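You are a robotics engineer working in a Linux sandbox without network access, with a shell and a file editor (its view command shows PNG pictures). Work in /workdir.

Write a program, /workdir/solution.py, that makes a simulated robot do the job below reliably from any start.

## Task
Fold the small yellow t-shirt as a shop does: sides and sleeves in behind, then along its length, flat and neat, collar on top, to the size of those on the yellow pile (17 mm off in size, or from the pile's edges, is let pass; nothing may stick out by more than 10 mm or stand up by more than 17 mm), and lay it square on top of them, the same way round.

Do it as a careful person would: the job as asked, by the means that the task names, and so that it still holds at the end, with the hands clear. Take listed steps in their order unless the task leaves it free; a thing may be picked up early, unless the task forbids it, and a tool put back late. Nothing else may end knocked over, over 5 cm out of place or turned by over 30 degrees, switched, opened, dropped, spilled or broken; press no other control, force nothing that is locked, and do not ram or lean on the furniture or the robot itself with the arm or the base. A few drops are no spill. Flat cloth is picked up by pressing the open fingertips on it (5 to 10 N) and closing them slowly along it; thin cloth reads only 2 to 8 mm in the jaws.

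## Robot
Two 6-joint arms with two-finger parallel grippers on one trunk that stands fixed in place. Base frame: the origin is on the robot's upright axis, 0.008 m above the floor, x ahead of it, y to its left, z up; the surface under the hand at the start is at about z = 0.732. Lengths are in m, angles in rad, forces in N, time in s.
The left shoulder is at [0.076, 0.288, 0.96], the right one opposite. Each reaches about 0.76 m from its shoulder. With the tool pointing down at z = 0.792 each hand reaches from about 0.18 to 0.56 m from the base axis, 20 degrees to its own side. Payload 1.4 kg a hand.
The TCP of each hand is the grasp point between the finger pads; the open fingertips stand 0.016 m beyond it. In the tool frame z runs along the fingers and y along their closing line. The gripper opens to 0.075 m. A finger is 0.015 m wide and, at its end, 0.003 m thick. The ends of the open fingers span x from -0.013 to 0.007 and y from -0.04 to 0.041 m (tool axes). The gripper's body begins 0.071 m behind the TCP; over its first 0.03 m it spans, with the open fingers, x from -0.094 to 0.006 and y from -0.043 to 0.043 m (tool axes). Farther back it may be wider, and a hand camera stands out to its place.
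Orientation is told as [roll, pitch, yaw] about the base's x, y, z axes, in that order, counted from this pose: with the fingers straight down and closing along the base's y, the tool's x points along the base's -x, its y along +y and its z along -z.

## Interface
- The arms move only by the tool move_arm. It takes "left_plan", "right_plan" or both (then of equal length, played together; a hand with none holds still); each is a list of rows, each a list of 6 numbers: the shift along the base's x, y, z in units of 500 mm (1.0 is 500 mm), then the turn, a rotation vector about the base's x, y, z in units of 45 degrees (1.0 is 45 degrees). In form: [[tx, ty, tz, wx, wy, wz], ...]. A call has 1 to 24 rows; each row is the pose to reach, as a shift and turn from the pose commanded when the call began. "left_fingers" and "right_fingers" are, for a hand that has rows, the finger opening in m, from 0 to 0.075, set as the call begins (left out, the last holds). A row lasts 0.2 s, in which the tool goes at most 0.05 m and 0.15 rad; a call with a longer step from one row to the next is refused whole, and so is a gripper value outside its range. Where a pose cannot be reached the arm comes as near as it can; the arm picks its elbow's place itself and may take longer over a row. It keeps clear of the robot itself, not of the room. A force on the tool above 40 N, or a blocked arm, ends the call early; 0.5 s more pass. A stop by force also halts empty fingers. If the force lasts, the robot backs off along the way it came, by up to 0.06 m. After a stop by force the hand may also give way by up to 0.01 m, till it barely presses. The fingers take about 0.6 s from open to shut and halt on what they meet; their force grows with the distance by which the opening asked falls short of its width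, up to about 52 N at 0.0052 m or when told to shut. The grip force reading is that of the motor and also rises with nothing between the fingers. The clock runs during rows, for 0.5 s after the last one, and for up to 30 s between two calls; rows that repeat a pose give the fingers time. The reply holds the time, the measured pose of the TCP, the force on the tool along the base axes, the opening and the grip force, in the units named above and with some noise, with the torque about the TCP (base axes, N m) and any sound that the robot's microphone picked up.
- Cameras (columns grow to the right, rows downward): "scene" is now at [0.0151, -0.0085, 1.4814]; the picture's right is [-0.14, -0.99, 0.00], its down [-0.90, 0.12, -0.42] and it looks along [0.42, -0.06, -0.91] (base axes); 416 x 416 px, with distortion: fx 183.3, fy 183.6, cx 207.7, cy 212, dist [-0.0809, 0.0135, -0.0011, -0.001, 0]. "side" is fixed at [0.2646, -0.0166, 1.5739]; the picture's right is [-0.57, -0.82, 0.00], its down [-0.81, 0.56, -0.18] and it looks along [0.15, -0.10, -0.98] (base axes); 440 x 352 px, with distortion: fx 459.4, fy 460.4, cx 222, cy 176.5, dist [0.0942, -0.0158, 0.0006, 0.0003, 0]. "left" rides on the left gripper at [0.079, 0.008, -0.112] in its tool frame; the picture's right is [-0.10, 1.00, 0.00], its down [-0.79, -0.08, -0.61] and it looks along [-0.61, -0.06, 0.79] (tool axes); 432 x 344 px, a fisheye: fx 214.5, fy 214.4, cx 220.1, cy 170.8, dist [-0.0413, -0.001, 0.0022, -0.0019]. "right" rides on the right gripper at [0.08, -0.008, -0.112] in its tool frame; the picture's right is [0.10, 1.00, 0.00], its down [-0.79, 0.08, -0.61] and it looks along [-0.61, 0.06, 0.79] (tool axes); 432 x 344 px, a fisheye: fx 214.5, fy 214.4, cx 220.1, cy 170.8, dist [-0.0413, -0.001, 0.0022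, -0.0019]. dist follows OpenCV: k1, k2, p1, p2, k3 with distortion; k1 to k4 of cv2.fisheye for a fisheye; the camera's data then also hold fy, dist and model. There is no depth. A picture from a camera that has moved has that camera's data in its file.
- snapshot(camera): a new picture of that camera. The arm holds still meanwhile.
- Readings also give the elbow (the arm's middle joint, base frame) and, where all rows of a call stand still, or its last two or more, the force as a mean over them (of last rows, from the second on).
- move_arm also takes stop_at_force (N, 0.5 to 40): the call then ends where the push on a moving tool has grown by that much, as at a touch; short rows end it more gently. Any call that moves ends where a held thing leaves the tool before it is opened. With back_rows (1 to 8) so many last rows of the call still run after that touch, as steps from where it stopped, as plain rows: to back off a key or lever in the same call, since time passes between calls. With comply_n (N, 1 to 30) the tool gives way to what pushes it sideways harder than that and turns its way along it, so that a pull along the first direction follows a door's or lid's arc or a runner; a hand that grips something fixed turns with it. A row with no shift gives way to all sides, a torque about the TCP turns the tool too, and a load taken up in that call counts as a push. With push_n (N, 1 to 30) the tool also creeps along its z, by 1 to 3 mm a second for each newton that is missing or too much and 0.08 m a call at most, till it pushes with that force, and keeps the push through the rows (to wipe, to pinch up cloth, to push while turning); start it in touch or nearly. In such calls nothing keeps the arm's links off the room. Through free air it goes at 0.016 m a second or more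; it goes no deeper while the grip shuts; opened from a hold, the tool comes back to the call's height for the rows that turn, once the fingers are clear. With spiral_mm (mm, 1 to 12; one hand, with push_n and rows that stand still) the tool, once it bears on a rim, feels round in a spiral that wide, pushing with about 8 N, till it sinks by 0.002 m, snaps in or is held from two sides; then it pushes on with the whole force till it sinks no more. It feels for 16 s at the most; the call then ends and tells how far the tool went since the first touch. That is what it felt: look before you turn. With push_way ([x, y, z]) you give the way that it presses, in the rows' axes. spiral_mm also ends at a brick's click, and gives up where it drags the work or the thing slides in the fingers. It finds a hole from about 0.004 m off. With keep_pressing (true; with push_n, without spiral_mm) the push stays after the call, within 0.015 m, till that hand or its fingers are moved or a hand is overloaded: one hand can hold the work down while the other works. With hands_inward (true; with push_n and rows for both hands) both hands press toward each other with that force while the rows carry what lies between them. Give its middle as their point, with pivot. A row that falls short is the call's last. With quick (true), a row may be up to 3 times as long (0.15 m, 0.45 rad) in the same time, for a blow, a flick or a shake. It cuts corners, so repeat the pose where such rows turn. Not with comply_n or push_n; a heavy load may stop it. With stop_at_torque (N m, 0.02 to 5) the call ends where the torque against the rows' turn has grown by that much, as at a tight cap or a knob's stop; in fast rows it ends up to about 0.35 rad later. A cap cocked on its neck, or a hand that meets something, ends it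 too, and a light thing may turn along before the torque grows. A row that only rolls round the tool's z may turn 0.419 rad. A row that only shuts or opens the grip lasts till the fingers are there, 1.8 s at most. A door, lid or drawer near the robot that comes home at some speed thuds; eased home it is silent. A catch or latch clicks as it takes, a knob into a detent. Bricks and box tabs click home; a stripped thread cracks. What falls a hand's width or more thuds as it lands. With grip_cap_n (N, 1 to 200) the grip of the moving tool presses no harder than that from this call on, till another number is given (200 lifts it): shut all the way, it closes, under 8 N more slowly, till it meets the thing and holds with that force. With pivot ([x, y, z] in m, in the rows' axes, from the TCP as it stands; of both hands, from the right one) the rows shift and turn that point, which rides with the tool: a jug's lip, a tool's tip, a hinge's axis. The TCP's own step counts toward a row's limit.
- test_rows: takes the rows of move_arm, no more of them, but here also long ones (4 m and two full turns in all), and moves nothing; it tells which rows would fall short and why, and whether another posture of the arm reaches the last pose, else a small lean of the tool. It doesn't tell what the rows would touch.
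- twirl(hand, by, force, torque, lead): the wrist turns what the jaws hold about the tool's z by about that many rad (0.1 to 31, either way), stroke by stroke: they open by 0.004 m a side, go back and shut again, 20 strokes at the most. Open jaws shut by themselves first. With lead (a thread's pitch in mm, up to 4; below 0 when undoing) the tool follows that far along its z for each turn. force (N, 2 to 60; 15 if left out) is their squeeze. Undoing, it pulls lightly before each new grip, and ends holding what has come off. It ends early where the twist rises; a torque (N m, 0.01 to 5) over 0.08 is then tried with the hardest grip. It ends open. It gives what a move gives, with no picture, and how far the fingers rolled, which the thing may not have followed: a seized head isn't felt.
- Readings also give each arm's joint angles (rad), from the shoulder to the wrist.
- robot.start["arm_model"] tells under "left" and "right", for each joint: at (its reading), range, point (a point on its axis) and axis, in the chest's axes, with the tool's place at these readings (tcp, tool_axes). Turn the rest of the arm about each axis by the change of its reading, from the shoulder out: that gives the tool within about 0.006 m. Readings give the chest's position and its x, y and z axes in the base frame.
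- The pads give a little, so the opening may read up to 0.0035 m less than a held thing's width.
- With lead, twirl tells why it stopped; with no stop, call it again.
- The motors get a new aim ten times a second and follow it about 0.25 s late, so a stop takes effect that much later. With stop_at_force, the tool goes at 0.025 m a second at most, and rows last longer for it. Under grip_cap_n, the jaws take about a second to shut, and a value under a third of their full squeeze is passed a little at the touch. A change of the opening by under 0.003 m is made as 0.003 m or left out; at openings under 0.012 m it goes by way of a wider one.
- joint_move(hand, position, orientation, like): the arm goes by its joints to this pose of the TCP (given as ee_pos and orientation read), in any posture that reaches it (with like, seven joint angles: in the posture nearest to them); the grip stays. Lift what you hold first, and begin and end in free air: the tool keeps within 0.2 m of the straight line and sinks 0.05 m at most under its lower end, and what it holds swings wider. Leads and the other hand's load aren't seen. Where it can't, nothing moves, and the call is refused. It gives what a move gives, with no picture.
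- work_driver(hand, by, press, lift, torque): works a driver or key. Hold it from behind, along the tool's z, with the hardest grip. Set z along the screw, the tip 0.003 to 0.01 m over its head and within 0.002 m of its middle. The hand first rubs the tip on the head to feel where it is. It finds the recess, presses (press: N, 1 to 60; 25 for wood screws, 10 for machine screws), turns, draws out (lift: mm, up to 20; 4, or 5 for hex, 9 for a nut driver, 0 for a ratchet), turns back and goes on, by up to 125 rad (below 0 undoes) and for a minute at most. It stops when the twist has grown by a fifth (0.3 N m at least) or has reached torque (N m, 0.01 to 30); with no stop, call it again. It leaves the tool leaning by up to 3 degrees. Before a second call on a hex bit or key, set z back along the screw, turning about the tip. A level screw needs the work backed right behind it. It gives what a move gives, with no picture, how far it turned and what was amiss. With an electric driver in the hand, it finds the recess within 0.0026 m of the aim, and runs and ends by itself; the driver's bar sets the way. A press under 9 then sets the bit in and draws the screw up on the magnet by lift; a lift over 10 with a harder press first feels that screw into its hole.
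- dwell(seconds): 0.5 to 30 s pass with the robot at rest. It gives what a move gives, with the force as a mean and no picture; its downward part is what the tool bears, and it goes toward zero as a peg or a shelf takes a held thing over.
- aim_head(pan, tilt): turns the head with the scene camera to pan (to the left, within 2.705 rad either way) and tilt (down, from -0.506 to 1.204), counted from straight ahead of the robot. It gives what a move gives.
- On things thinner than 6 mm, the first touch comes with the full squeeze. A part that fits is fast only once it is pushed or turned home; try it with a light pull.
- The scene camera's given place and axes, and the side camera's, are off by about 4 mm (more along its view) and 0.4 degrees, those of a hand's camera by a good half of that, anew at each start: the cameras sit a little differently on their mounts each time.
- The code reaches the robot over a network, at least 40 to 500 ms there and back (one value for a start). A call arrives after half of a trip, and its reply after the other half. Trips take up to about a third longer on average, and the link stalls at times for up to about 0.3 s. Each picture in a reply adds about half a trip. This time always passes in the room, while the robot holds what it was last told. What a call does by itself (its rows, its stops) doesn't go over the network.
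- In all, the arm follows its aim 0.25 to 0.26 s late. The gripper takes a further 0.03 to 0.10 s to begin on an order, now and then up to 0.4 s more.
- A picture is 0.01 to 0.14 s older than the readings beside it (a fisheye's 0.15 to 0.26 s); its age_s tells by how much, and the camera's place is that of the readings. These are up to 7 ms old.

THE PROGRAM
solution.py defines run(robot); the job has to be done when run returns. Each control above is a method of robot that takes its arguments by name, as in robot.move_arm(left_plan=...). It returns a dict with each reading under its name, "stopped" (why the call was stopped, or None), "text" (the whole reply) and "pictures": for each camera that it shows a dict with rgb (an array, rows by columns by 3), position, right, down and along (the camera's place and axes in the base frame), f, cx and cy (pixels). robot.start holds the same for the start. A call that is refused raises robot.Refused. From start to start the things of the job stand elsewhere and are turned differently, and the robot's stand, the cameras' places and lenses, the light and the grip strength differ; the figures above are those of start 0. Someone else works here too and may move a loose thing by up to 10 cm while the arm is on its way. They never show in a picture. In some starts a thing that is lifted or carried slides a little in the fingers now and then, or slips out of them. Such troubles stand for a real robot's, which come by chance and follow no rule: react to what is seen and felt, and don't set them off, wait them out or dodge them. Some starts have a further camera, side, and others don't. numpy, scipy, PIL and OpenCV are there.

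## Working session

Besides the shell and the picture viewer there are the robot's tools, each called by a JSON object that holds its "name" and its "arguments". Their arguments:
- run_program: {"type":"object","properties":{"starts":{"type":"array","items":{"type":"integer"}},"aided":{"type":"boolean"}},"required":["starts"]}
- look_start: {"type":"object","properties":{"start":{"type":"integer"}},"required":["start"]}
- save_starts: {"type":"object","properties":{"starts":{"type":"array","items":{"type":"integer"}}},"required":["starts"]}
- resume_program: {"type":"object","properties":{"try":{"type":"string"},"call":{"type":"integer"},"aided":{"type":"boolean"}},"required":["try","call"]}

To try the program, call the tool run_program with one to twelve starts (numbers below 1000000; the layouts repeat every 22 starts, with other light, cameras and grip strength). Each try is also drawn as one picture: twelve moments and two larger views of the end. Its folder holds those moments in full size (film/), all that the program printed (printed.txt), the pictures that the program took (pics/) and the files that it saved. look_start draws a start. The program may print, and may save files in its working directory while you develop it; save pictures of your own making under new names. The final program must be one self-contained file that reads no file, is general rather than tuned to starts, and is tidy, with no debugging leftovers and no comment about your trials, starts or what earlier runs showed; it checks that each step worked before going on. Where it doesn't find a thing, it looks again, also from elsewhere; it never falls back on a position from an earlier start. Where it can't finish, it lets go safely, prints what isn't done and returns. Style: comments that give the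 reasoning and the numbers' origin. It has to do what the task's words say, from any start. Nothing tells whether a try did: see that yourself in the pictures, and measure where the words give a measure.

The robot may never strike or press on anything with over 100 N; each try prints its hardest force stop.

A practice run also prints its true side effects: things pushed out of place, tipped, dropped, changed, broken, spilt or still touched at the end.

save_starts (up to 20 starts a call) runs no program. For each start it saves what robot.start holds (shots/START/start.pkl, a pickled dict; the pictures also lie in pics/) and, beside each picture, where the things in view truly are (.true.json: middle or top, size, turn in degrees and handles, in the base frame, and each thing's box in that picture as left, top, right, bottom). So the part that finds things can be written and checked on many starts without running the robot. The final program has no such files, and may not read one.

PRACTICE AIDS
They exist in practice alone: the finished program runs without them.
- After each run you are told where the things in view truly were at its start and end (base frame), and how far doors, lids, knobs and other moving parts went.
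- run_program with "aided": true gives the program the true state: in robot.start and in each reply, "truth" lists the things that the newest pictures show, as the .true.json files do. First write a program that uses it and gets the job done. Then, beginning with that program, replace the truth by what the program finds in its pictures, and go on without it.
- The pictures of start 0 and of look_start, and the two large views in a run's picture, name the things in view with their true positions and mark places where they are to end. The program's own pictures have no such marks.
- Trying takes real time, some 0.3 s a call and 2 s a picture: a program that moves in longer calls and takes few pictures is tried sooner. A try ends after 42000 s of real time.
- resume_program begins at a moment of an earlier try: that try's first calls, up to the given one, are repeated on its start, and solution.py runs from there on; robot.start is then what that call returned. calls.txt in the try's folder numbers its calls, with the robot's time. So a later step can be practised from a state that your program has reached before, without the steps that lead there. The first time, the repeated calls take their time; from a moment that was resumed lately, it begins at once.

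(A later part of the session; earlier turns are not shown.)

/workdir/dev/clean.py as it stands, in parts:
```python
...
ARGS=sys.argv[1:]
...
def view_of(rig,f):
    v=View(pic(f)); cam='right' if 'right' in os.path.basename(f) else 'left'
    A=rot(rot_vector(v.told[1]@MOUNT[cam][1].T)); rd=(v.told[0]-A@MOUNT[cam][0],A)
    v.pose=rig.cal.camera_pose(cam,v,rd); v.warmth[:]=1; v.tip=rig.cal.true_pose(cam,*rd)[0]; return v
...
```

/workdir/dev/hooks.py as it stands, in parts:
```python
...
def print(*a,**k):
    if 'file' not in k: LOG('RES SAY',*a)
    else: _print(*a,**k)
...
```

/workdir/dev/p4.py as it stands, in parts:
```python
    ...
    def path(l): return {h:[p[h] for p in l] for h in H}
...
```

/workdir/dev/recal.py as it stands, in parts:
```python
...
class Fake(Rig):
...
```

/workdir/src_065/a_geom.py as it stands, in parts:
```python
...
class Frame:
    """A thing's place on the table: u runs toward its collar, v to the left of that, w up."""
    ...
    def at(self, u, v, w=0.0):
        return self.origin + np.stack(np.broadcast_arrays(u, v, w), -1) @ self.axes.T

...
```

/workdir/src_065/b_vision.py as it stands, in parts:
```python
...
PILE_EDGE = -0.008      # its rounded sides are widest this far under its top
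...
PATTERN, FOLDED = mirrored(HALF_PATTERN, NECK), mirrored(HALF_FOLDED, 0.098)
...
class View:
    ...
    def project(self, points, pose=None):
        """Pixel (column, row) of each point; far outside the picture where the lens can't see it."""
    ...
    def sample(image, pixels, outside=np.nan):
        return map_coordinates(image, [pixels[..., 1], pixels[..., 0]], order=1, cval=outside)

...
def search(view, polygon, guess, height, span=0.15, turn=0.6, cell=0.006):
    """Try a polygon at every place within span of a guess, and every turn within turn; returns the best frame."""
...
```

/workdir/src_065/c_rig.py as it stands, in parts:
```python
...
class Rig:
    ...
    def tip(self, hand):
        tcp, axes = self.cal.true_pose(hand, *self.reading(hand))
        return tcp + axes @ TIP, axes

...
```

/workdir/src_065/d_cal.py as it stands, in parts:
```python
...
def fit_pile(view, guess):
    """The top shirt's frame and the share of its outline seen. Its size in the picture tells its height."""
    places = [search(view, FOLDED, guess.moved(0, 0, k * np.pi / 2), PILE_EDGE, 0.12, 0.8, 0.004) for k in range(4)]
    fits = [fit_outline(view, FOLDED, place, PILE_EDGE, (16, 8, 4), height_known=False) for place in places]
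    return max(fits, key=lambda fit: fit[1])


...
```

```bash
cd /workdir && python3 dev/clean.py 067 | grep -v '^packet' | cut -c1-90; cat > dev/s16.py <<'EOF'
import sys
src=open('/workdir/dev/clean.py').read().split("ds=sorted")[0]; exec(src)
def sil(v,F,h):
    g=np.stack(np.meshgrid(*[np.arange(-150,151)*1e-3]*2,indexing='ij'),-1)
    m=np.nan_to_num(v.sample(v.yellow,v.project(F.at(g[...,0],g[...,1],h))),nan=-1)>0
    m=cv2.morphologyEx(np.uint8(m),cv2.MORPH_OPEN,np.ones((4,4),np.uint8))
    n,lab,st,_=cv2.connectedComponentsWithStats(m); return g[lab==1+st[1:,4].argmax()]*1e3
for r in ARGS:
  for d in sorted(glob.glob(f'/workdir/runs/{r}_start*')):
    rig=Fake(d); rig.cal.errors,rig.cal.table=pickle.load(open(d+'/cal.pkl','rb'))
    fs=[f for f in sorted(glob.glob(d+'/pics/*.png')) if ('right' in os.path.basename(f) or 'left' in os.path.basename(f)) and int(os.path.basename(f)[:3])>54]
    vs=[v for v in (view_of(rig,f) for f in fs) if v.tip[2]-rig.cal.table>0.15]
    v=vs[-3]; P,sh=fit_pile(v,search(v,FOLDED,Frame(*v.tip[:2],rig.cal.table+0.04,-1.5),PILE_EDGE,0.25,np.pi/2,0.008))
    try:
        a,b=sil(v,P,PILE_EDGE),sil(vs[-1],P,0.016)
        over=np.concatenate([a.min(0)-b.min(0),b.max(0)-a.max(0)])
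        rect=lambda p:np.sort(cv2.minAreaRect(np.float32(p))[1])
        print(d[-16:].rjust(16),'pile',np.ptp(a,axis=0),'over fold,right,collar,left',over.round(),'max %.0f'%abs(over).max(),'size+',(rect(b)-rect(a)).round())
    except Exception as e: print(d,e)
EOF
python3 dev/s16.py 065 066 067
```

```text
46865 pile [ 437 -504  780] -74.0 | du  -3 dv  -3 yaw  0.9 | size 221 x 170/197 (before 22
85059 pile [ 430 -324  769] -54.7 | du   2 dv  -0 yaw  0.9 | size 218 x 174/186 (before 21
122439 pile [ 389 -401  788] -97.9 | du   1 dv   1 yaw  0.3 | size 217 x 180/196 (before 2
182950 pile [ 498 -310  777] -79.8 | du   2 dv  -2 yaw -2.5 | size 220 x 173/197 (before 2
315827 pile [ 491 -367  780] -88.6 | du   2 dv   1 yaw -0.9 | size 227 x 181/187 (before 2
319573 pile [ 502 -227  780] -100.8 | du   3 dv  -1 yaw -1.0 | size 223 x 172/179 (before 
466890 pile [ 575 -310  782] -69.4 | du  -4 dv   1 yaw -1.6 | size 222 x 174/197 (before 2
670552 pile [ 547 -467  785] -80.5 | du  -8 dv  -4 yaw -0.6 | size 218 x 171/194 (before 2
741507 pile [ 343 -481  776] -123.0 | du   2 dv   2 yaw -1.1 | size 218 x 174/192 (before 
843000 pile [ 368 -491  778] -86.8 | du  -4 dv  -5 yaw -0.6 | size 223 x 178/190 (before 2
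892597 pile [ 399 -556  778] -128.3 | du   1 dv   2 yaw  0.8 | size 217 x 176/190 (before 
977701 pile [ 346 -441  784] -98.1 | du  -2 dv   2 yaw -0.6 | size 217 x 170/197 (before 2
/065_start113235 pile [217. 180.] over fold,right,collar,left [8. 1. 6. 8.] max 8 size+ [ 8. 14.]
/065_start292683 pile [216. 180.] over fold,right,collar,left [ 4.  2. 10.  9.] max 10 size+ [12. 12.]
/065_start513943 pile [215. 180.] over fold,right,collar,left [ 2. 14. 10.  7.] max 14 size+ [16.  3.]
/065_start684676 pile [219. 182.] over fold,right,collar,left [11. -2. -2. 10.] max 11 size+ [8. 9.]
/065_start750763 pile [216. 180.] over fold,right,collar,left [0. 9. 3. 4.] max 9 size+ [13.  3.]
/065_start813385 pile [215. 180.] over fold,right,collar,left [ 0.  5. 11.  2.] max 11 size+ [ 7. 11.]
/065_start821635 pile [217. 180.] over fold,right,collar,left [10.  3. -5.  6.] max 10 size+ [9. 4.]
/065_start823637 pile [216. 180.] over fold,right,collar,left [8. 5. 5. 7.] max 8 size+ [13. 10.]
/065_start826211 pile [216. 180.] over fold,right,collar,left [5. 8. 8. 8.] max 8 size+ [16. 13.]
/065_start906252 pile [218. 181.] over fold,right,collar,left [15.  6. -8.  6.] max 15 size+ [12.  7.]
/065_start925391 pile [216. 180.] over fold,right,collar,left [ 8. 14.  1.  3.] max 14 size+ [17.  9.]
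/065_start982062 pile [215. 180.] over fold,right,collar,left [4. 9. 5. 5.] max 9 size+ [14.  7.]
/066_start139997 pile [216. 180.] over fold,right,collar,left [ 0.  8.  4. 14.] max 14 size+ [22.  4.]
/066_start151240 pile [215. 180.] over fold,right,collar,left [ 8. 17.  0. -4.] max 17 size+ [13.  8.]
/066_start207277 pile [217. 180.] over fold,right,collar,left [ 5.  7. -1.  8.] max 8 size+ [18. -0.]
/066_start340856 pile [216. 180.] over fold,right,collar,left [-1. 12.  6.  3.] max 12 size+ [15.  4.]
/066_start437391 pile [216. 180.] over fold,right,collar,left [-1. 10.  5. 10.] max 10 size+ [20.  4.]
/066_start535408 pile [216. 180.] over fold,right,collar,left [-5.  8.  6.  9.] max 9 size+ [17. -1.]
/066_start582204 pile [216. 180.] over fold,right,collar,left [2. 5. 5. 7.] max 7 size+ [12.  7.]
/066_start685857 pile [216. 180.] over fold,right,collar,left [ 5. 13.  2. -3.] max 13 size+ [11.  3.]
/066_start743647 pile [215. 180.] over fold,right,collar,left [ 0.  3.  7. 13.] max 13 size+ [16.  6.]
/066_start762544 pile [217. 180.] over fold,right,collar,left [2. 3. 6. 8.] max 8 size+ [11.  8.]
/066_start886938 pile [217. 180.] over fold,right,collar,left [2. 6. 2. 4.] max 6 size+ [10.  4.]
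/066_start922460 pile [217. 180.] over fold,right,collar,left [-2.  3.  9.  7.] max 9 size+ [8. 7.]
/067_start122439 pile [215. 180.] over fold,right,collar,left [ 3.  7.  4. 11.] max 11 size+ [18.  6.]
/067_start182950 pile [217. 180.] over fold,right,collar,left [ 4. 13.  9.  4.] max 13 size+ [17.  7.]
/067_start315827 pile [216. 180.] over fold,right,collar,left [ 6.  5. 11.  4.] max 11 size+ [10. 15.]
/067_start319573 pile [216. 181.] over fold,right,collar,left [ 3.  1.  9. -2.] max 9 size+ [-1. 12.]
/067_start466890 pile [218. 181.] over fold,right,collar,left [11.  7.  0.  7.] max 11 size+ [15.  6.]
s/067_start46865 pile [216. 180.] over fold,right,collar,left [ 7. 10.  2.  8.] max 10 size+ [18.  8.]
/067_start670552 pile [218. 182.] over fold,right,collar,left [11. 10. -7.  3.] max 11 size+ [13.  3.]
/067_start741507 pile [217. 180.] over fold,right,collar,left [4. 4. 4. 8.] max 8 size+ [13.  6.]
/067_start843000 pile [216. 180.] over fold,right,collar,left [ 9. 11.  3.  0.] max 11 size+ [12. 11.]
s/067_start85059 pile [216. 180.] over fold,right,collar,left [-1.  4.  5.  4.] max 5 size+ [8. 4.]
/067_start892597 pile [217. 181.] over fold,right,collar,left [0. 3. 5. 9.] max 9 size+ [11.  5.]
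/067_start977701 pile [216. 180.] over fold,right,collar,left [7. 8. 0. 8.] max 8 size+ [16.  5.]
```

View /tmp/a.png

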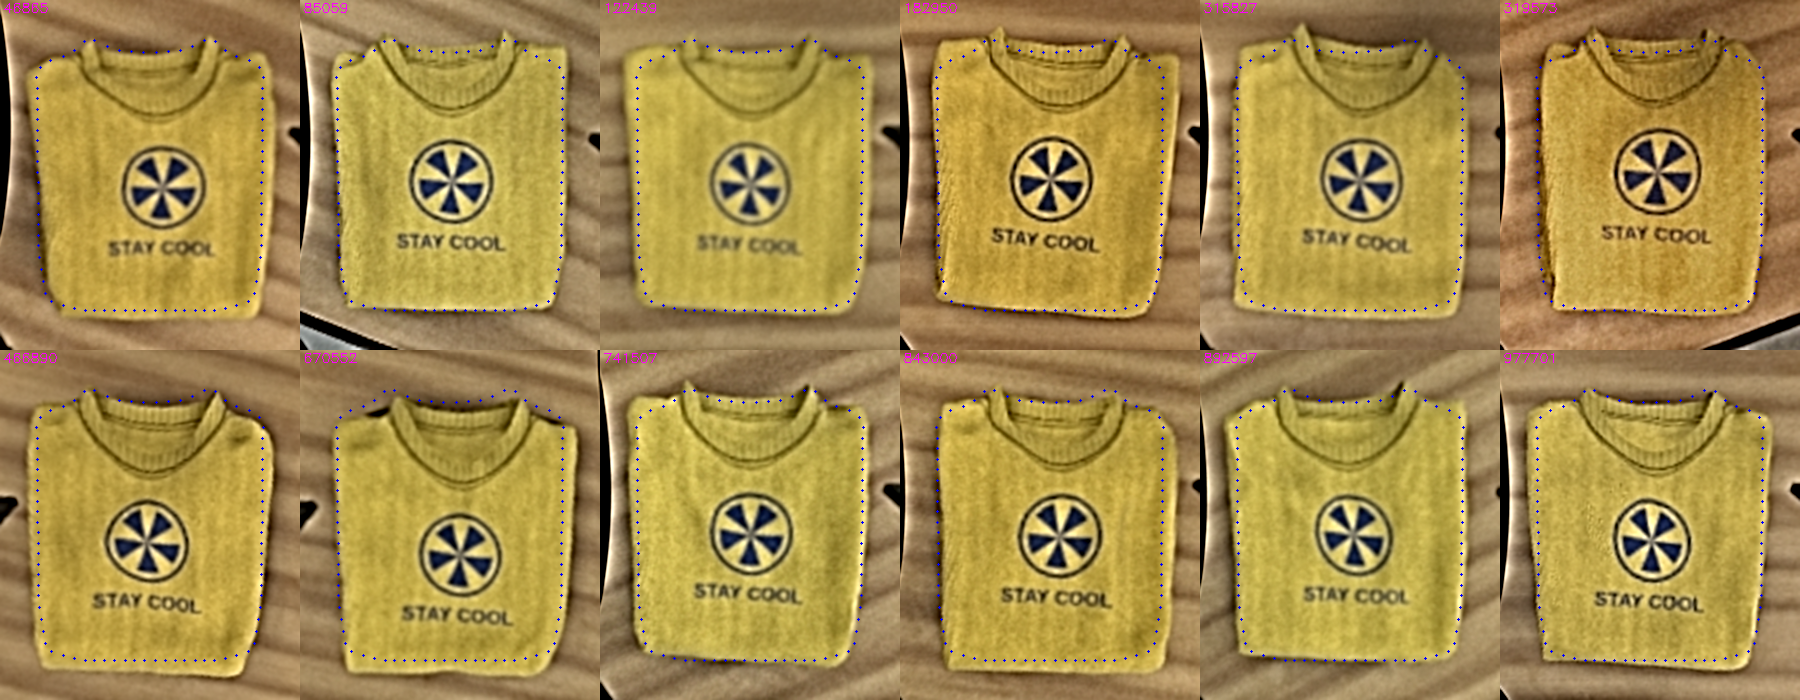

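```bash
cd /workdir && ls src dev | tr '\n' ' '; echo; cat src/e_*.py
```

```text
dev: base.py bias.py calan.py calan2.py calan3.py caltest.py cam.py ce.py clean.py col.py colfit.py crop.py dbg.py dr.py e1.py e2.py e3.py e4.py e5.py e6.py e7.py e8.py edge.py env.py fan.py feas.py feas2.py fin.py final.sh flat.py fo.py g.sh hooks.py inj.py kin.py kin0.py land.py last.sh lay.py ld.py low.py mk.sh mont.py new.py p1.py p2.py p3.py p4.py pat.py pf.py pf2.py plate.py pm.py prof.py psize.py rdrag.py recal.py s1.py s10.py s11.py s12.py s13.py s14.py s15.py s16.py s2.py s3.py s4.py s5.py s6.py s7.py s8.py s9.py seq.py sfit.py snag.py ssim.py stack.sh steer.py sub.py sum.sh t1.py t2.py t3.py tips.py tmpl.py top.py tops.sh trk.py trk2.py trk3.py v.py vw.py wide.py x0.py x1.py x2.py x3.py x4.py yaw.py zoom.py  src: a_geom.py b_vision.py c_rig.py d_cal.py e_hand.py f_fold.py g_place.py 


# ---------------------------------------------------------------------------
# Handling cloth
# ---------------------------------------------------------------------------

TRIES = 6
PRESS = {"push_n": 5, "push_way": [0, 0, -1]}       # with the joints' friction that makes 7 to 10 N
SHOVE = {"push_n": 4, "push_way": [0, 0, -1]}
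SWIFT = {"step": 0.14, "spin": 0.42, "quick": True}     # one row for each pose of a path
# Under friction the soft joints trail their command, and two slanted hands slip toward each other, by this much.
SHOVE_LAG, SHOVE_SPREAD = 0.008, 0.009
# From a shoulder: how far the arm is still bent enough to press, how far it carries cloth, and how far out
# the middle of a folded shirt may lie if the fingers press on its near side.
PRESS_REACH, CARRY_REACH, SLIDE_REACH = 0.63, 0.675, 0.73


def holding(rig, hands, least=0.0008):
    """Two layers of this cloth read 1.5 mm in the jaws, empty jaws 0."""
    return all(rig.gap(hand) > least for hand in hands)


def rise(rig, goals):
    """Lift the hands after a press. That has lowered their command, to about 8 mm under what they bore on."""
    def note_height(under):
        for hand in goals:
            tcp, axes = rig.asked[hand]
            rig.asked[hand] = np.append(tcp[:2], rig.reading(hand)[0][2] - under), axes

    note_height(0.008)
    rig.go(goals, step=0.015)
    note_height(0.0)


def approach(rig, view, over, opening):
    """Bring the hands over the cloth; False if things no longer lie as in the picture that was planned on."""
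    rig.travel(over, fingers=opening)
    if disturbed(view, rig.look(), rig.cal.table):
        print("Something has been moved; looking again.")
        rig.park()
        return False
    return True


def pinch(rig, view, over, down, lifted, opening, least=0.0013):
    """Press the open fingertips on the cloth, close them and lift it a little.

    Returns the heights at which the hands bore on it; None, with the arms parked, if they got no hold.
    """
    if not approach(rig, view, over, opening):
        return None
    rig.go(down)
    rig.stay(down, 5, **PRESS)
    rig.stay(down, 3, fingers=0.0, **PRESS)
    heights = np.array([rig.tip(hand)[0][2] - rig.cal.table for hand in down])
    NOTE("gap", *[rig.gap(h) * 1e3 for h in down], heights * 1e3)
    if holding(rig, down, least):
        rise(rig, lifted)
        if holding(rig, down, least):
            return heights
    print("A pinch missed; looking again.")
    rig.stay(down, fingers=opening)
    rise(rig, over)
    rig.park()
    return None


def carry(rig, path, **options):
    """Follow a path with cloth in the jaws; False if it was stopped or the cloth has slipped out."""
    stopped = rig.follow(path, **options)
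    if stopped or not holding(rig, path[0]):
        print("Carrying the cloth failed:", stopped or "the jaws are empty")
        return False
    return True


def release(rig, poses, way, opening=0.022):
    """Pinched cloth stands up as a pleat, so the fingers open only a little and wipe it flat, out over its edge.

    poses(way, up) gives the hands' poses so far along that wipe and so far above it.
    """
    path = first_plan(lambda way: [poses(way, 0.0), poses(way, 0.03)], np.linspace(way, 0.0, 4))
    rig.stay(path[0], fingers=opening)
    rig.follow(path, step=0.012)


def raised(rig, hands):
    """The hands' poses 7 cm straight above where they are."""
    goals = {}
    for hand in hands:
        tip, axes = rig.tip(hand)
        yaw, lean, dip = Rotation.from_matrix(axes @ DOWN).as_euler("ZXY")
        goals[hand] = rig.ease(hand, tip + 0.07 * UP, (yaw, -dip, lean), FREE)
    return goals


def let_go(rig, hands):
    """Open the jaws where they are, which is never more than a hand's width up, and park the arms."""
    rig.stay(hands, 2, fingers=0.04)
    rig.go(raised(rig, hands))
    rig.park()


def pile_distance(rig, frame, outline):
    return box_distance(rig.pile.local(frame.at(*outline_points(outline, 0.02)[0].T))[:, :2], [0.105, 0.09]).min()


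def overhang_gauge(view, table):
    """A function that tells how far points lie beyond what this picture shows of the table and the cloth on it."""
    grid = Frame(0, -1.0, table, 0).at(0.005 * np.arange(220)[:, None], 0.005 * np.arange(360))
    seen = view.classes(grid)
    cloth = cv2.morphologyEx(np.uint8(seen == 1), cv2.MORPH_CLOSE, np.ones((15, 15)))      # with its print
    unknown = np.uint8(seen == 0) & (1 - cv2.dilate(cloth, np.ones((5, 5))))
    beyond = 0.005 * cv2.distanceTransform(unknown, cv2.DIST_L2, 3)
    return lambda points: View.sample(beyond, points[:, 1::-1] / 0.005 + [200, 0], 1.0).max()


def plan_shove(rig, start, goal, spots):
    """Steps (frame, poses) that slide cloth to a goal under fingertips at spots {hand: (u, v, heading, pitch)}."""
    def poses(frame, height, give, spread=0.0):
        return {hand: rig.ease(hand, frame.at(u, v + SIDE[hand] * spread * pitch, height),
                               (frame.yaw + heading, pitch, 0.0), give)
                for hand, (u, v, heading, pitch) in spots.items()}

    shift, turn = (goal.origin - start.origin) * [1, 1, 0], goal.yaw - start.yaw
    shift, count = shift + SHOVE_LAG * unit(shift), 6 + int(abs(turn) / 0.12)
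    frames = [Frame(*(start.origin + s * shift), start.yaw + s * turn) for s in np.linspace(0, 1, count)]
    # The last step is tried first, since it is the likeliest to be out of reach.
    steps = [(frame, poses(frame, 0.015, EXACT, SHOVE_SPREAD * (frame is not frames[0]))) for frame in frames[::-1]]
    steps = [(start, poses(start, 0.08, LOOSE))] + steps[::-1]
    rig.rehearse([step[1] for step in steps])
    return steps


def shove(rig, view, steps):
    """Cloth grips the fingertips and itself better than the table, so under a light press it slides as one piece.

    Returns the frame that the hands have got it to.
    """
    frames, (over, down, *path) = zip(*steps)
    if not approach(rig, view, over, OPEN):
        return frames[0]
    stopped = rig.go(down) or rig.stay(down, 7, **SHOVE) or rig.follow(path, step=0.015, rest=1, **SHOVE)
    if stopped:
        print("Sliding the shirt ended early:", stopped)
    reached = rig.progress([over, down] + path)
    rise(rig, raised(rig, down))
    rig.park()
    return frames[reached]


def bring_within_reach(rig, view, shirt, outline, reach, overhang):
    """Slide the shirt with both hands, no farther than needed, to where reach(frame) raises no Trouble.

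    Returns its new frame, or None if the shirt can stay. overhang is how far it may leave the bare table.
    """
    def plan(place):
        if pile_distance(rig, place, outline) < 0.02:
            raise Trouble("the pile is in the way")
        for u, v in ((0.0, 0.0), (0.015, 0.01), (0.015, -0.01)):        # a shove may fall short by so much
            reach(place.moved(u, v))
        ways = [unit(shirt.local(place.at(0.22, 0.0))[:2] - [0.22, 0.0]), (-1.0, 0.0)]
        return first_plan(lambda spots: plan_shove(rig, shirt, place, spots),
                          [stance(middle, *way) for way in ways for middle in (0.22, 0.19, 0.25, 0.16)])

    def stance(middle, du, dv):
        # Cloth wrinkles where it is pushed or left to trail far, so the hands stand abreast, ahead of its middle.
        # They lean in from the sides, so that they fit next to each other. No fingertip may be beyond the hem:
        # on the bare table it would jam.
        return {hand: (max(0.075, middle + 0.06 * du + 0.11 * side * dv),
                       outline[0, 1] * (0.3 * dv + 0.7 * side * abs(du)), -side * np.pi / 2, 0.65)
                for hand, side in SIDE.items()}

    def cost(place):
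        points = place.at(*rim.T)
        return np.linalg.norm(points - shirt.at(*rim.T), axis=1).max() + 3 * max(0.0, beyond(points) - overhang)

    try:
        reach(shirt)
        return None
    except Trouble:
        rim, beyond = outline_points(outline, 0.03)[0], overhang_gauge(view, rig.cal.table)
    places = [shirt.moved(u, v, turn) for u in np.arange(-0.24, 0.11, 0.01) for v in np.arange(-0.24, 0.25, 0.02)
              for turn in (0.0, -shirt.yaw / 2, -shirt.yaw)]
    steps = first_plan(plan, sorted(places, key=cost))
    NOTE("shove", shirt.local(steps[-1][0].origin)[:2] * 1e3, np.degrees(steps[-1][0].yaw - shirt.yaw), steps[-1][0].origin[:2] * 1e3)
    return shove(rig, view, steps)
```

```bash
cd /workdir && sed -n 150,189p solution.py; cat src/z_*.py; sed -n '/^def look_from_above/,/^def /p' solution.py
```

```text
    def moved(self, u, v, turn=0.0, w=0.0):
        return Frame(*self.at(u, v, w), self.yaw + turn)


# ---------------------------------------------------------------------------
# Pictures
# ---------------------------------------------------------------------------

# The flat shirt's pattern (u from the hem, v from the middle; measured in a picture
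# from above): hem corner, armpit, the cuff's two ends, shoulder seam, collar.
HALF_PATTERN = [(-0.002, 0.167), (0.259, 0.168), (0.247, 0.204), (0.338, 0.262), (0.352, 0.246),
                (0.393, 0.176), (0.406, 0.149), (0.437, 0.071), (0.451, 0.054), (0.438, 0.031)]
NECK = 0.4345           # u of the neck opening's middle
CLOTH_EDGE = 0.003      # height of the flat shirt's visible edge over the table
# The same for a shirt of the pile, from its middle: fold, side, shoulder, collar.
HALF_FOLDED = [(-0.108, 0.056), (-0.1, 0.083), (-0.061, 0.089), (0.082, 0.0905), (0.09, 0.085),
               (0.096, 0.064), (0.11, 0.049), (0.1, 0.029)]
PILE_EDGE = -0.008      # its rounded sides are widest this far under its top


def mirrored(half, neck):
    return np.array(half + [(neck, 0.0)] + [(u, -v) for u, v in half[::-1]])


PATTERN, FOLDED = mirrored(HALF_PATTERN, NECK), mirrored(HALF_FOLDED, 0.098)
STRIP = mirrored([(0.0, 0.09), (0.43, 0.09)] + HALF_PATTERN[-3:], NECK)     # with both sides folded in


def outline_points(polygon, step=0.008):
    """Points along a clockwise polygon, and its outward normals there."""
    points, normals = [], []
    for a, b in zip(polygon, np.roll(polygon, -1, 0)):
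        count = max(1, int(np.linalg.norm(b - a) / step))
        along = unit(b - a)
        points += [a + (b - a) * (k + 0.5) / count for k in range(count)]
        normals += [(-along[1], along[0])] * count
    return np.array(points), np.array(normals)


def look_from_above(rig, thing):
    """A hand camera's picture from straight over a folded shirt, which shows its outline and not its sides."""
    def plan(option):
        back, hand, heading = option
        # So placed, the camera has the shirt's width just between the fingers and the picture's rim.
        # That stays so if, for want of reach, the hand is swung back about the shirt's near end.
        end = Frame(*thing.origin, wrap(2 * thing.yaw) / 2).moved(-0.115, 0.0)
        tip = end.at(*rot_y(-back) @ [0.155, 0.02 * heading, 0.215])
        return {hand: rig.ease(hand, tip, (end.yaw + heading * np.pi / 2, -0.03, -(0.4 + back) * heading), STEADY)}

    goal = first_plan(plan, [(back, hand, heading * SIDE[hand]) for back in np.arange(0.0, 0.9, 0.15)
                             for hand in by_nearness(thing.origin) for heading in (1, -1)])
    rig.travel(goal, fingers=OPEN)
    view = rig.look(*goal)
    view.warmth[:] = 1.0        # nothing hides the cloth from here: all that isn't yellow lies beyond its edge
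    rig.park()
    return view


def fit_pile(view, guess):cat: 'src/z_*.py': No such file or directory
```

```bash
cd /workdir && cat src/f_fold.py; cat dev/wide.py dev/psize.py | head -50; cat dev/mk.sh; cat dev/hooks.py
```

```text
# ---------------------------------------------------------------------------
# Folding the sides in
# ---------------------------------------------------------------------------

# side is +1 for the left of the shirt's frame and -1 for its right. Places (u, v) are written for the left.
SLEEVE_SLANT = 0.55                 # how far the pattern's sleeve points from straight out toward the hem
CUFF = np.array([0.311, 0.245])     # held at this point of the cuff, shoulder and side are drawn equally taut
CUFF_OPENING = 0.04
CUFF_END_HEADING = -0.5             # turned so, the cuff lies down without a twist
# The cuff goes to its mirror image across CREASE. The fold's roll and the pinch use up cloth, so the folded
# edge ends about 6 mm inside that line, at half the pile's width.
CREASE = 0.0955
# Below the sleeves the edge is to lie a little farther in, so that the upper half will hide it.
LOWER_EDGE = 0.084
SIDE_TOLERANCE = 0.014  # so much too far out on both sides, the width is still let pass
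TURNED_OVER = 0.127     # where the cloth ends inside this, a dropped sleeve has turned over onto the back
LEFT_PART = PATTERN[:13]                                # from the left hem corner up to and round the collar
HALF_OPEN = np.vstack([LEFT_PART, STRIP[-2:]])          # with only the right side folded in


def sleeve_end(view, shirt, side):
    """How far out from the shirt's middle the cloth reaches, on the line that the cuff is carried along."""
    vs = np.arange(0.07, CUFF[1] - 0.012, 0.002)
    # Within three pixels of the cuff, the fitted pattern tells its place better than this one line does.
    return np.append(vs[view.classes(shirt.at(CUFF[0], side * vs, CLOTH_EDGE)) < 0], CUFF[1])[0]


def side_excess(view, shirt, side):
    """How much too far out a side's edge lies, at the hem and at the chest; nothing while it is hidden."""
    edge = view.trace(shirt, *[(0.02, side * 0.1), (0.25, side * 0.1)][::side], 0.005, 0.08)
    return side * np.polyval(fit_line(*edge.T), [0.02, 0.25]) - LOWER_EDGE if len(edge) >= 15 else np.zeros(2)


def sleeve_pose(rig, hand, shirt, side, place, height, share, give):
    """The pose that holds the cuff at a place, when this share of its way is done."""
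    heading = shirt.yaw + side * (SLEEVE_SLANT + (CUFF_END_HEADING - SLEEVE_SLANT) * share)
    # The hand slants forward for reach; over the cloth its camera has to stay higher than over the table.
    return {hand: rig.ease(hand, shirt.at(place[0], side * place[1], height),
                           (heading, 0.45 + 0.1 * share, side * 0.15 * share), give, 0.015 + 0.022 * share)}


def sleeve_hand(rig, shirt, side):
    """The hand that reaches both the cuff and the place where it is to lie."""
    def check(hand):
        if (distance(hand, shirt.at(0.32, side * 0.23)) > PRESS_REACH
                or distance(hand, shirt.at(0.34, -side * 0.035)) > CARRY_REACH):
            raise Trouble("a sleeve is out of reach")
        sleeve_pose(rig, hand, shirt, side, (0.32, 0.23), 0.008, 0, LEVEL)
        sleeve_pose(rig, hand, shirt, side, (0.335, -0.085), 0.016, 1, LOOSE)
        return hand

    return first_plan(check, by_nearness([0, side]))


def carry_cuff(rig, view, shirt, outline, side):
    """Carry one cuff low over the back, which rolls that whole side over. Returns the shirt's frame."""
    def pose(*where):
        return sleeve_pose(rig, hand, shirt, side, *where)

    # One fingertip comes down 4 mm beyond the cuff, so that the pinch takes both of the sleeve's layers.
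    hand, out, begun = sleeve_hand(rig, shirt, side), sleeve_end(view, shirt, side), 0.0
    grip = (CUFF[0], out) + (CUFF_OPENING / 2 - 0.004) * np.array([np.sin(SLEEVE_SLANT), -np.cos(SLEEVE_SLANT)])
    if out < TURNED_OVER:   # dropped on the way: both fingertips go on the sleeve, so as not to take the back with it
        grip, begun = (CUFF[0] + 0.01, out - 0.045), 0.55
    touch = pinch(rig, view, *[pose(grip, height, begun, give)
                               for height, give in ((0.07, FREE), (0.008, LEVEL), (0.02, LOOSE))], CUFF_OPENING)
    if touch is None:
        return shirt
    # The height of the touch corrects that of the carry; the second cuff has to clear the first.
    low = np.clip(touch[0], 0.0005, 0.0125) + (0.0115 if side < 0 else 0.0175)
    shirt = fit_outline(rig.look(), outline, shirt, CLOTH_EDGE)[0]      # closing the jaws draws the shirt along
    held = shirt.local(rig.tip(hand)[0])[:2] * [1, side]
    NOTE("pinched", side, hand[0], round(rig.gap(hand) * 1e3, 1), out * 1e3, held * 1e3)
    if begun:
        held[1] = 2 * (out + 0.006) - held[1]       # where that spot lay on the flat shirt
    arc = []
    for share in np.linspace(begun + 0.15, 1, 12):
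        over = (1 - np.cos(np.pi * share)) / 2
        # A bow toward the hem keeps the side slack while it turns over; the pull at the end straightens it.
        end = held + [np.interp(over, [0, 0.35, 0.65, 0.9], [0, -0.02, -0.01, 0.016]), 2 * (CREASE - held[1]) * over]
        arc.append(pose(end, low + 0.04 * np.sin(np.pi * share), share, LOOSE))
    if carry(rig, arc, step=0.045):
        before = np.inf
        for _ in range(TRIES):
            hem, chest = side_excess(rig.look(), shirt, side)
            NOTE("edge", np.array([hem, chest]) * 1e3)
            if not 0.003 < max(hem, chest) < before - 0.002:    # a pull that gains nothing drags the whole shirt
                break
            before = max(hem, chest)
            # Taking the cuff farther across draws the edge in at the chest; toward the collar, at the hem.
            across = np.clip(1.2 * chest - 0.15 * hem, 0.0, 0.015)
            end = end + [np.clip(0.6 * hem + 0.25 * across, 0.0, 0.015), -across]
            carry(rig, [pose(end, low, 1, FREE)])
        outward = np.array([np.sin(CUFF_END_HEADING), -np.cos(CUFF_END_HEADING)])
        release(rig, lambda way, up: pose(end + way * outward, low + up, 1, LOOSE), 0.04)
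        rig.go(pose(end, low + 0.08, 1, FREE), step=0.03)
        rig.park()
    else:
        let_go(rig, [hand])
    return shirt


def fold_side(rig, shirt, side):
    """Fold one side in, the right one first, until the picture shows it done. Returns the shirt's frame."""
    def locate(view, span):
        places = [search(view, shape, shirt, CLOTH_EDGE, span) for shape in (before, after)]
        frame, share = max((fit_outline(view, outline, place, CLOTH_EDGE) for place in places), key=lambda fit: fit[1])
        NOTE("share", share * 100)
        if share < 0.2:
            raise Trouble("the shirt can't be made out")
        return frame, view

    def reach(place):
        for each in {side, 1}:
            sleeve_hand(rig, place, each)

    before, after, outline = (PATTERN, HALF_OPEN, PATTERN) if side < 0 else (HALF_OPEN, STRIP, LEFT_PART)
    for _ in range(TRIES):
        TAG("side" + "2" * (side > 0), shirt)
        shirt, view = look_for(rig, shirt.at(0.23, 0.0), locate)
        NOTE("check", sleeve_end(view, shirt, side) * 1e3, side_excess(view, shirt, side) * 1e3)
        if max(sleeve_end(view, shirt, side) - CREASE, *side_excess(view, shirt, side)) < SIDE_TOLERANCE:
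            return shirt
        moved = bring_within_reach(rig, view, shirt, before, reach, 0.0)
        if side > 0:    # the edge that is folded already helps to follow the shirt, with the shape that it really has
            folded = view.trace(shirt, (0.41, -0.09), (0.01, -0.09), CLOTH_EDGE)[::6]
            outline = np.vstack([LEFT_PART, folded, folded[-1:] * [0, 1]])
        shirt = moved or carry_cuff(rig, view, shirt, outline, side)
    raise Trouble("a side could not be folded in")


# ---------------------------------------------------------------------------
# Folding along the length
# ---------------------------------------------------------------------------

LENGTH = 0.228          # from the fold to the collar's points; drawing it onto the pile shortens it by 5 mm
LOWER_HALF = 0.169      # from the hem to the fold, which gives that length; the roll and the collar take the rest
SHOULDER_OPENING = 0.044
# The hands slant in from the sides, where there is room for them. Their heading goes from the first to the second
# of these: the arms need the one to reach the shoulders and the other to keep clear of their beam at the hem.
SHOULDER_HEADINGS = (0.9, 1.9)
# Where the shoulders are let go, from the hem's middle. Being drawn onto the pile will shift the upper half
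# by a centimetre on the lower one, so it is laid off by that much the other way.
SHOULDER_GOAL = np.array([-0.023, -0.009])
HELD_UP = 0.07          # higher than this, the folded sleeves would drop out
ARCH = 0.05


def find_strip(view, guess, span):
    """The shirt with both sides folded in, in a frame that puts its neck where the pattern has it."""
    strip = Piece(view, search(view, STRIP, guess, 0.008, span), 0.0, 0.445, 0.008)
    neck = strip.far[abs(strip.far[:, 1]) < 0.022, 0]
    if len(neck) < 3:
        raise Trouble("the collar can't be made out")
    strip = Piece(view, strip.frame.moved(np.median(neck) - NECK - 0.001, 0.0), 0.0, 0.445, 0.008)
    NOTE("strip", strip.widths * 1e3, *[SIDE[h] * 1e3 * np.interp([0.02, 0.12, 0.22, 0.32, 0.40], *strip.sides[h][::int(SIDE[h])].T) for h in HANDS])
    return strip


def find_hem(view, guess):
    """The frame of the strip's lower half, which lies flat while the shoulders are held up."""
    sides = [view.trace(guess, *[(0.015, side * 0.088), (0.2, side * 0.088)][::side], 0.008) for side in (1, -1)]
    frame = guess
    if min(map(len, sides)) > 20:
        slope, offset = np.mean([fit_line(*edge.T) for edge in sides], axis=0)
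        frame = guess.moved(0.0, offset, np.arctan(slope))
    hem = view.trace(frame, (0.0, -0.07), (0.0, 0.07), 0.005)
    if len(hem) > 8:
        frame = frame.moved(np.median(hem[:, 0]), 0.0)
    NOTE("hem", list(map(len, sides)), len(hem), guess.local(frame.origin)[:2] * 1e3, np.degrees(frame.yaw - guess.yaw))
    return frame


def shoulder_poses(rig, middle, v, heights, share, give):
    """Both hands' poses, v to either side of a frame's origin, when this share of their way is done."""
    heading = np.interp(share, (0.0, 0.5), SHOULDER_HEADINGS)
    return {hand: rig.ease(hand, middle.at(0.0, SIDE[hand] * v, height),
                           (middle.yaw - SIDE[hand] * heading, 0.65, 0.0), give)
            for hand, height in zip(HANDS, heights + np.zeros(2))}


def shoulder_arc(rig, start, goal, v, low):
    """From where the shoulders are held up, in a flat arch to where they are let go."""
    arc, (u, aside, _) = [], goal.local(start.origin)
    for share in np.linspace(0, 1, 12):
        over = (1 - np.cos(np.pi * share)) / 2
        askew = max(0.0, 1 - 2 * over)          # halfway, the hands are in line with the lower half
        middle = goal.moved(u * (1 - over), askew * aside, askew * (start.yaw - goal.yaw))
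        height = HELD_UP * (1 - share) + low * share + ARCH * np.sin(np.pi * share)
        arc.append(shoulder_poses(rig, middle, v, height, 0.1 + 0.9 * over, FREE if share < 0.5 else LOOSE))
    return arc


def carry_shoulders(rig, strip):
    """Lay the upper half back over the lower one, which brings the front up.

    Returns the folded shirt's frame, or None if the strip still lies open.
    """
    # The far fingertips come down on the shoulder seams, 2 cm in from the sides.
    frame, v = strip.frame, strip.widths[1] / 2 - 0.021
    seam = np.interp([v, -v], *strip.far[::-1, ::-1].T).clip(0.41, 0.436).mean()
    grip = frame.moved(seam - SHOULDER_OPENING / 2 * np.sin(SHOULDER_HEADINGS[0]), 0.0)
    touch = pinch(rig, strip.view, shoulder_poses(rig, grip, v + 0.02, 0.07, 0, FREE),
                  shoulder_poses(rig, grip, v, 0.012, 0, LEVEL), shoulder_poses(rig, grip, v, 0.025, 0.05, LOOSE),
                  SHOULDER_OPENING)
    if touch is None:
        return None
    low = 0.023 + touch.clip(0.003, 0.011)
    # A pull straightens the strip, and brings its hem onto the table, into sight and away from the beam.
    us = np.arange(-0.05, 0.12, 0.005)
    beside = frame.at(us[:, None], [-0.11, 0.11])
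    hidden = ((strip.view.classes(beside) == 0) | (beside[..., 0] < BEAM_HALF[0] + 0.075)).any(1)
    pull = np.clip(max(us[hidden], default=-0.1) + 0.03, 0.01, 0.08)
    NOTE("shoulders", seam * 1e3, "pull", pull * 1e3, frame.origin[:2] * 1e3)
    pull, lift = first_plan(lambda way: (way, [
        shoulder_poses(rig, grip.moved(way * s, 0.0), v, HELD_UP * (0.4 + 0.6 * s), 0.1 * s, FREE)
        for s in (0.3, 0.6, 1.0)]), pull - np.array([0.0, 0.01, 0.02]))
    # Lifting also draws the hem along, by 0.4 of the height.
    held, frame, slack = grip.moved(pull, 0.0), frame.moved(pull + 0.4 * HELD_UP, 0.0), 0.0
    while carry(rig, lift, step=0.04):
        frame = find_hem(rig.look(), frame)
        goal = frame.moved(*SHOULDER_GOAL).moved(slack, 0.0)
        arc = shoulder_arc(rig, held, goal, v, low)
        if not carry(rig, arc[1:], **SWIFT):
            done = rig.progress(arc)
            if done < 9 and any(holding(rig, [hand]) for hand in HANDS):
                rig.follow(arc[done::-1])       # the hand that still holds takes the upper half back
                break
            rig.follow(arc[done:])
        TAG("cend", frame.moved(0.305, 0, np.pi))
        fold = rig.look().trace(frame, (LOWER_HALF, 0.06), (LOWER_HALF, -0.06), 0.02, 0.06)[:, 0]
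        excess = LOWER_HALF - np.median(fold) if len(fold) > 8 else 0.0
        NOTE("fold", len(fold), excess * 1e3, HEM(frame))
        if excess > 0.012 and not slack and holding(rig, HANDS):
            print("The upper half came out too long; laying it over again.")
            lift, slack = arc[-2::-1], 2 * excess
            continue
        outward = np.array([-np.sin(SHOULDER_HEADINGS[1]), -np.cos(SHOULDER_HEADINGS[1])])
        release(rig, lambda way, up: shoulder_poses(rig, goal.moved(way * outward[0], 0.0), v + way * outward[1],
                                                    low + up, 1, LOOSE), 0.03)
        rig.go(shoulder_poses(rig, goal.moved(0.04, 0.0), v + 0.03, 0.13, 1, FREE), step=0.03)
        rig.park()
        return frame.moved(LOWER_HALF - LENGTH / 2, 0.0, np.pi)
    rig.go(shoulder_poses(rig, held, v, low, 0.1, FREE))
    let_go(rig, HANDS)
    return None


def fold_length(rig, frame):
    def reach(place):
        if max(distance(hand, place.at(0.422, 0.07 * SIDE[hand])) for hand in HANDS) > PRESS_REACH:
            raise Trouble("a shoulder is out of reach")
        if place.origin[0] < BEAM_HALF[0] + 0.013:
            raise Trouble("the hem lies under the arms' beam")
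        shoulder_poses(rig, place.moved(0.422, 0.0), 0.07, 0.012, 0, LEVEL)

    for _ in range(TRIES):
        TAG("strip", frame)
        strip = look_for(rig, frame.at(0.23, 0.0), lambda view, span: find_strip(view, frame, span))
        TAG("len", strip.frame)
        frame = bring_within_reach(rig, strip.view, strip.frame, STRIP, reach, 0.02)
        if frame is None:
            frame, packet = strip.frame, carry_shoulders(rig, strip)
            if packet:
                return packet
    raise Trouble("the shoulders could not be laid over")
exec(open('/workdir/dev/ld.py').read())
ims=[]; N=int(os.environ.get('W',260))
for f in sys.argv[1:]:
    v,F,d=ld(f.split('runs/')[1]); r=0.66/N
    uv=v.project(F.at(0.53-np.arange(N)[:,None]*r,0.33-np.arange(N)*r,0.006)).astype(np.float32); a=cv2.remap(d['pic']['rgb'],uv[...,0],uv[...,1],2); a=(a*(210/np.percentile(a[...,0],90))).clip(0,255).astype(np.uint8); cv2.putText(a,f.split('start')[1][:-4],(3,10),0,0.35,(255,0,255)); ims.append(a)
n=1560//N
Image.fromarray(np.vstack([np.hstack((ims+[ims[0]*0]*n)[k:k+min(n,len(ims))]) for k in range(0,len(ims),n)])).save('/tmp/a.png')
exec(open('/workdir/dev/ld.py').read())
import json
ims=[]
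for s in sorted(os.listdir('shots'),key=int):
    st=pickle.load(open(f'shots/{s}/start.pkl','rb'))
    if 'side' not in st['pictures']: continue
    T=json.load(open(glob.glob(f'shots/{s}/pics/*side.true.json')[0])); T=T if isinstance(T,list) else T['things']
    p=sorted([t for t in T if t['name'].startswith('folded')],key=lambda t:-t['centre'][2])
    if len(p)<2: continue
    v=View(st['pictures']['side']); P=Frame(*p[0]['centre'],wrap(np.radians(p[0]['yaw']+90)))
    px=v.project(P.at(*(1.15*FOLDED).T)); ok=((px>0)&(px<[440,352])).all(1).mean()
    print(s,ok,P.local(v.pose[0]).round(2))
    if ok<0.9: continue
    g=0.15-np.arange(300)*0.001; uv=v.project(P.at(g[:,None],g)).astype(np.float32); a=cv2.remap(st['pictures']['side']['rgb'],uv[...,0],uv[...,1],2)
    cv2.rectangle(a,(56,36),(244,264),(0,0,255)); cv2.polylines(a,[np.int32((0.15-FOLDED[:,::-1])*1e3)],True,(255,0,0)); ims.append(a)
# hand views from above, drawn at the top shirt's mid-height
row=[]
for s in (2,4,9,11,16,21):
    v,F,d=ld(f'046_start{s}/v*t_pile2.pkl'); p=sorted([t for t in d['truth'] if t['name'].startswith('folded')],key=lambda t:-t['centre'][2]); P=Frame(*p[0]['centre'],wrap(np.radians(p[0]['yaw']+90)))
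    g=0.15-np.arange(300)*0.001; uv=v.project(P.at(g[:,None],g)).astype(np.float32); a=cv2.remap(d['pic']['rgb'],uv[...,0],uv[...,1],2)
    cv2.rectangle(a,(56,36),(244,264),(0,0,255)); cv2.polylines(a,[np.int32((0.15-FOLDED[:,::-1])*1e3)],True,(255,0,0)); row.append(a)
ims=(ims+[row[0]*0]*6)[:6]
Image.fromarray(np.vstack([np.hstack(ims),np.hstack(row)])).save('/tmp/a.png')
#!/bin/bash
cd /workdir; cat src/[a-y]_*.py dev/hooks.py "$@" > solution.py; python3 -c "import solution"

# ---- development hooks ----
import os, time, pickle
START=int(os.getcwd().split('start')[-1].split('_')[0]) if 'start' in os.getcwd() else -1
T0=time.time()
def LOG(*a):
    with open('log.txt','a') as f: print(*a,file=f)
np.set_printoptions(suppress=True,linewidth=200)
CTX={'frame':None,'tag':'','n':0,'calls':0}
_play=Rig.play
def play(s,paths,fingers=None,**o):
    r=_play(s,paths,fingers,**o)
    F=CTX['frame']
    ex={k:v for k,v in s.reply.items() if isinstance(v,str) and k not in('text','stopped','stops so far')}
    if ex: LOG('   EXTRA',ex)
    if F is not None:
        for h in paths:
            p,R=s.reading(h)
            LOG(f"{CTX['tag']:8s} t={s.reply['t']:.1f} rt={time.time()-T0:.0f} {h[0]} tip={(F.local(s.tip(h)[0])*1e3).round(1)} lag={((p-s.asked[h][0])*1e3).round(1)} {np.degrees(rot_vector(R@s.asked[h][1].T)).round(1)} F={s.reply[h+'_ft_force']} gap={s.gap(h)*1e3:.1f} gf={s.reply[h+'_finger_force']} m={inverse(h,p,R)[1].min():.2f} {r or ''}")
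    return r
Rig.play=play
def look(s,camera='scene'):
    r=s.robot.snapshot(camera=camera); view=View(r['pictures'][camera])
    view.pose=s.cal.camera_pose(camera,view,s.reading(camera) if camera in HANDS else None) if camera!='side' else view.told
    F=CTX['frame']; CTX['truth']=[t for t in r.get('truth') or [] if 'own_corners' in t]
    if F is not None:
        CTX['n']+=1
        pickle.dump(dict(pic=r['pictures'][camera],pose=view.pose,frame=(*F.origin,F.yaw),truth=r.get('truth'),tips={h:s.tip(h) for h in HANDS}),open(f"v{CTX['n']:02d}_{camera}_{CTX['tag']}.pkl",'wb'))
        if r.get('truth') and camera=='scene':
            for t in r['truth']:
                if 'own_corners' in t: LOG('   truth',(F.local(np.array(t['own_corners']+[t['neck']]))*1e3).round().astype(int).tolist(),'top',round((t['top_z']-F.origin[2])*1e3))
    return view
Rig.look=look
def tag(t): CTX['tag']=t
def save_state(rig,name,**kw):
    os.makedirs('/workdir/state',exist_ok=True)
    pickle.dump(dict(errors=rig.cal.errors,table=rig.cal.table,asked=rig.asked,t=rig.reply['t'],**kw),open(name+'.state','wb')); LOG('STATE',name,rig.reply['t'])
_calibrate=calibrate
def calibrate(rig):
    fn=f'/workdir/state/cal_{START}.pkl'; CTX['rig']=rig
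    if os.path.exists(fn):
        d=pickle.load(open(fn,'rb')); rig.cal.errors,rig.cal.table=d['errors'],d['table']; F=Frame(*d['F']); rig.face(F.at(0.23,0)+[0,-0.1,0])
    else:
        F=_calibrate(rig); LOG('cal',F.origin,F.yaw,rig.reply['t'],time.time()-T0)
        pickle.dump(dict(errors=rig.cal.errors,table=rig.cal.table,F=(*F.origin,F.yaw)),open(fn,'wb'))
    TAG('pile',F)
    return F
import glob,traceback
def fmt(x):
    if isinstance(x,np.ndarray): return '['+' '.join(str(int(round(v))) if np.isfinite(v) else 'nan' for v in x.ravel())+']'
    if isinstance(x,(float,np.floating)): return '%.1f'%x if abs(x)<30 else '%.0f'%x
    return str(x)
def NOTE(*a): LOG('RES',*map(fmt,a))
def TAG(t,F=None):
    CTX['tag']=t
    if F is not None: CTX['frame']=F
_print=print
def print(*a,**k):
    if 'file' not in k: LOG('RES SAY',*a)
    else: _print(*a,**k)
def saved_frame(run,pat,k=-1): return Frame(*pickle.load(open(sorted(glob.glob(f'/workdir/runs/{run}_start{START}/v*{pat}.pkl'))[k],'rb'))['frame'])
def resume(robot):
    rig=Rig(robot); d=pickle.load(open(f'/workdir/state/cal_{START}.pkl','rb')); rig.cal.errors,rig.cal.table=d['errors'],d['table']; return rig
main=run
def TRACE(): return traceback.format_exc().splitlines()[-1][:150]+' | '+' '.join(l.split(',')[-1].strip()[3:]+':'+l.split(',')[1][6:] for l in traceback.format_exc().splitlines() if l.startswith('  File'))
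def after(rig): TAG('laid'); rig.look()
def run(robot):
    globals().update(globals().get('VAR',{}).get(START,{}))
    try: main(robot); after(CTX['rig'])
    except Exception as e: LOG('RES FAIL CRASH',TRACE())
def HEM(F): return F.local(np.array(CTX['truth'][0]['own_corners'][:2]))[:,0]*1e3 if CTX['truth'] else ''
def CORN(F): return F.local(np.array(CTX['truth'][0]['corners']))*1e3 if CTX['truth'] else ''
def TOP(rig): return ([(t['top_z']-rig.pile.origin[2])*1e3 for t in rig.robot.snapshot(camera='right').get('truth') or [] if 'own_corners' in t]+[''])[0]
```

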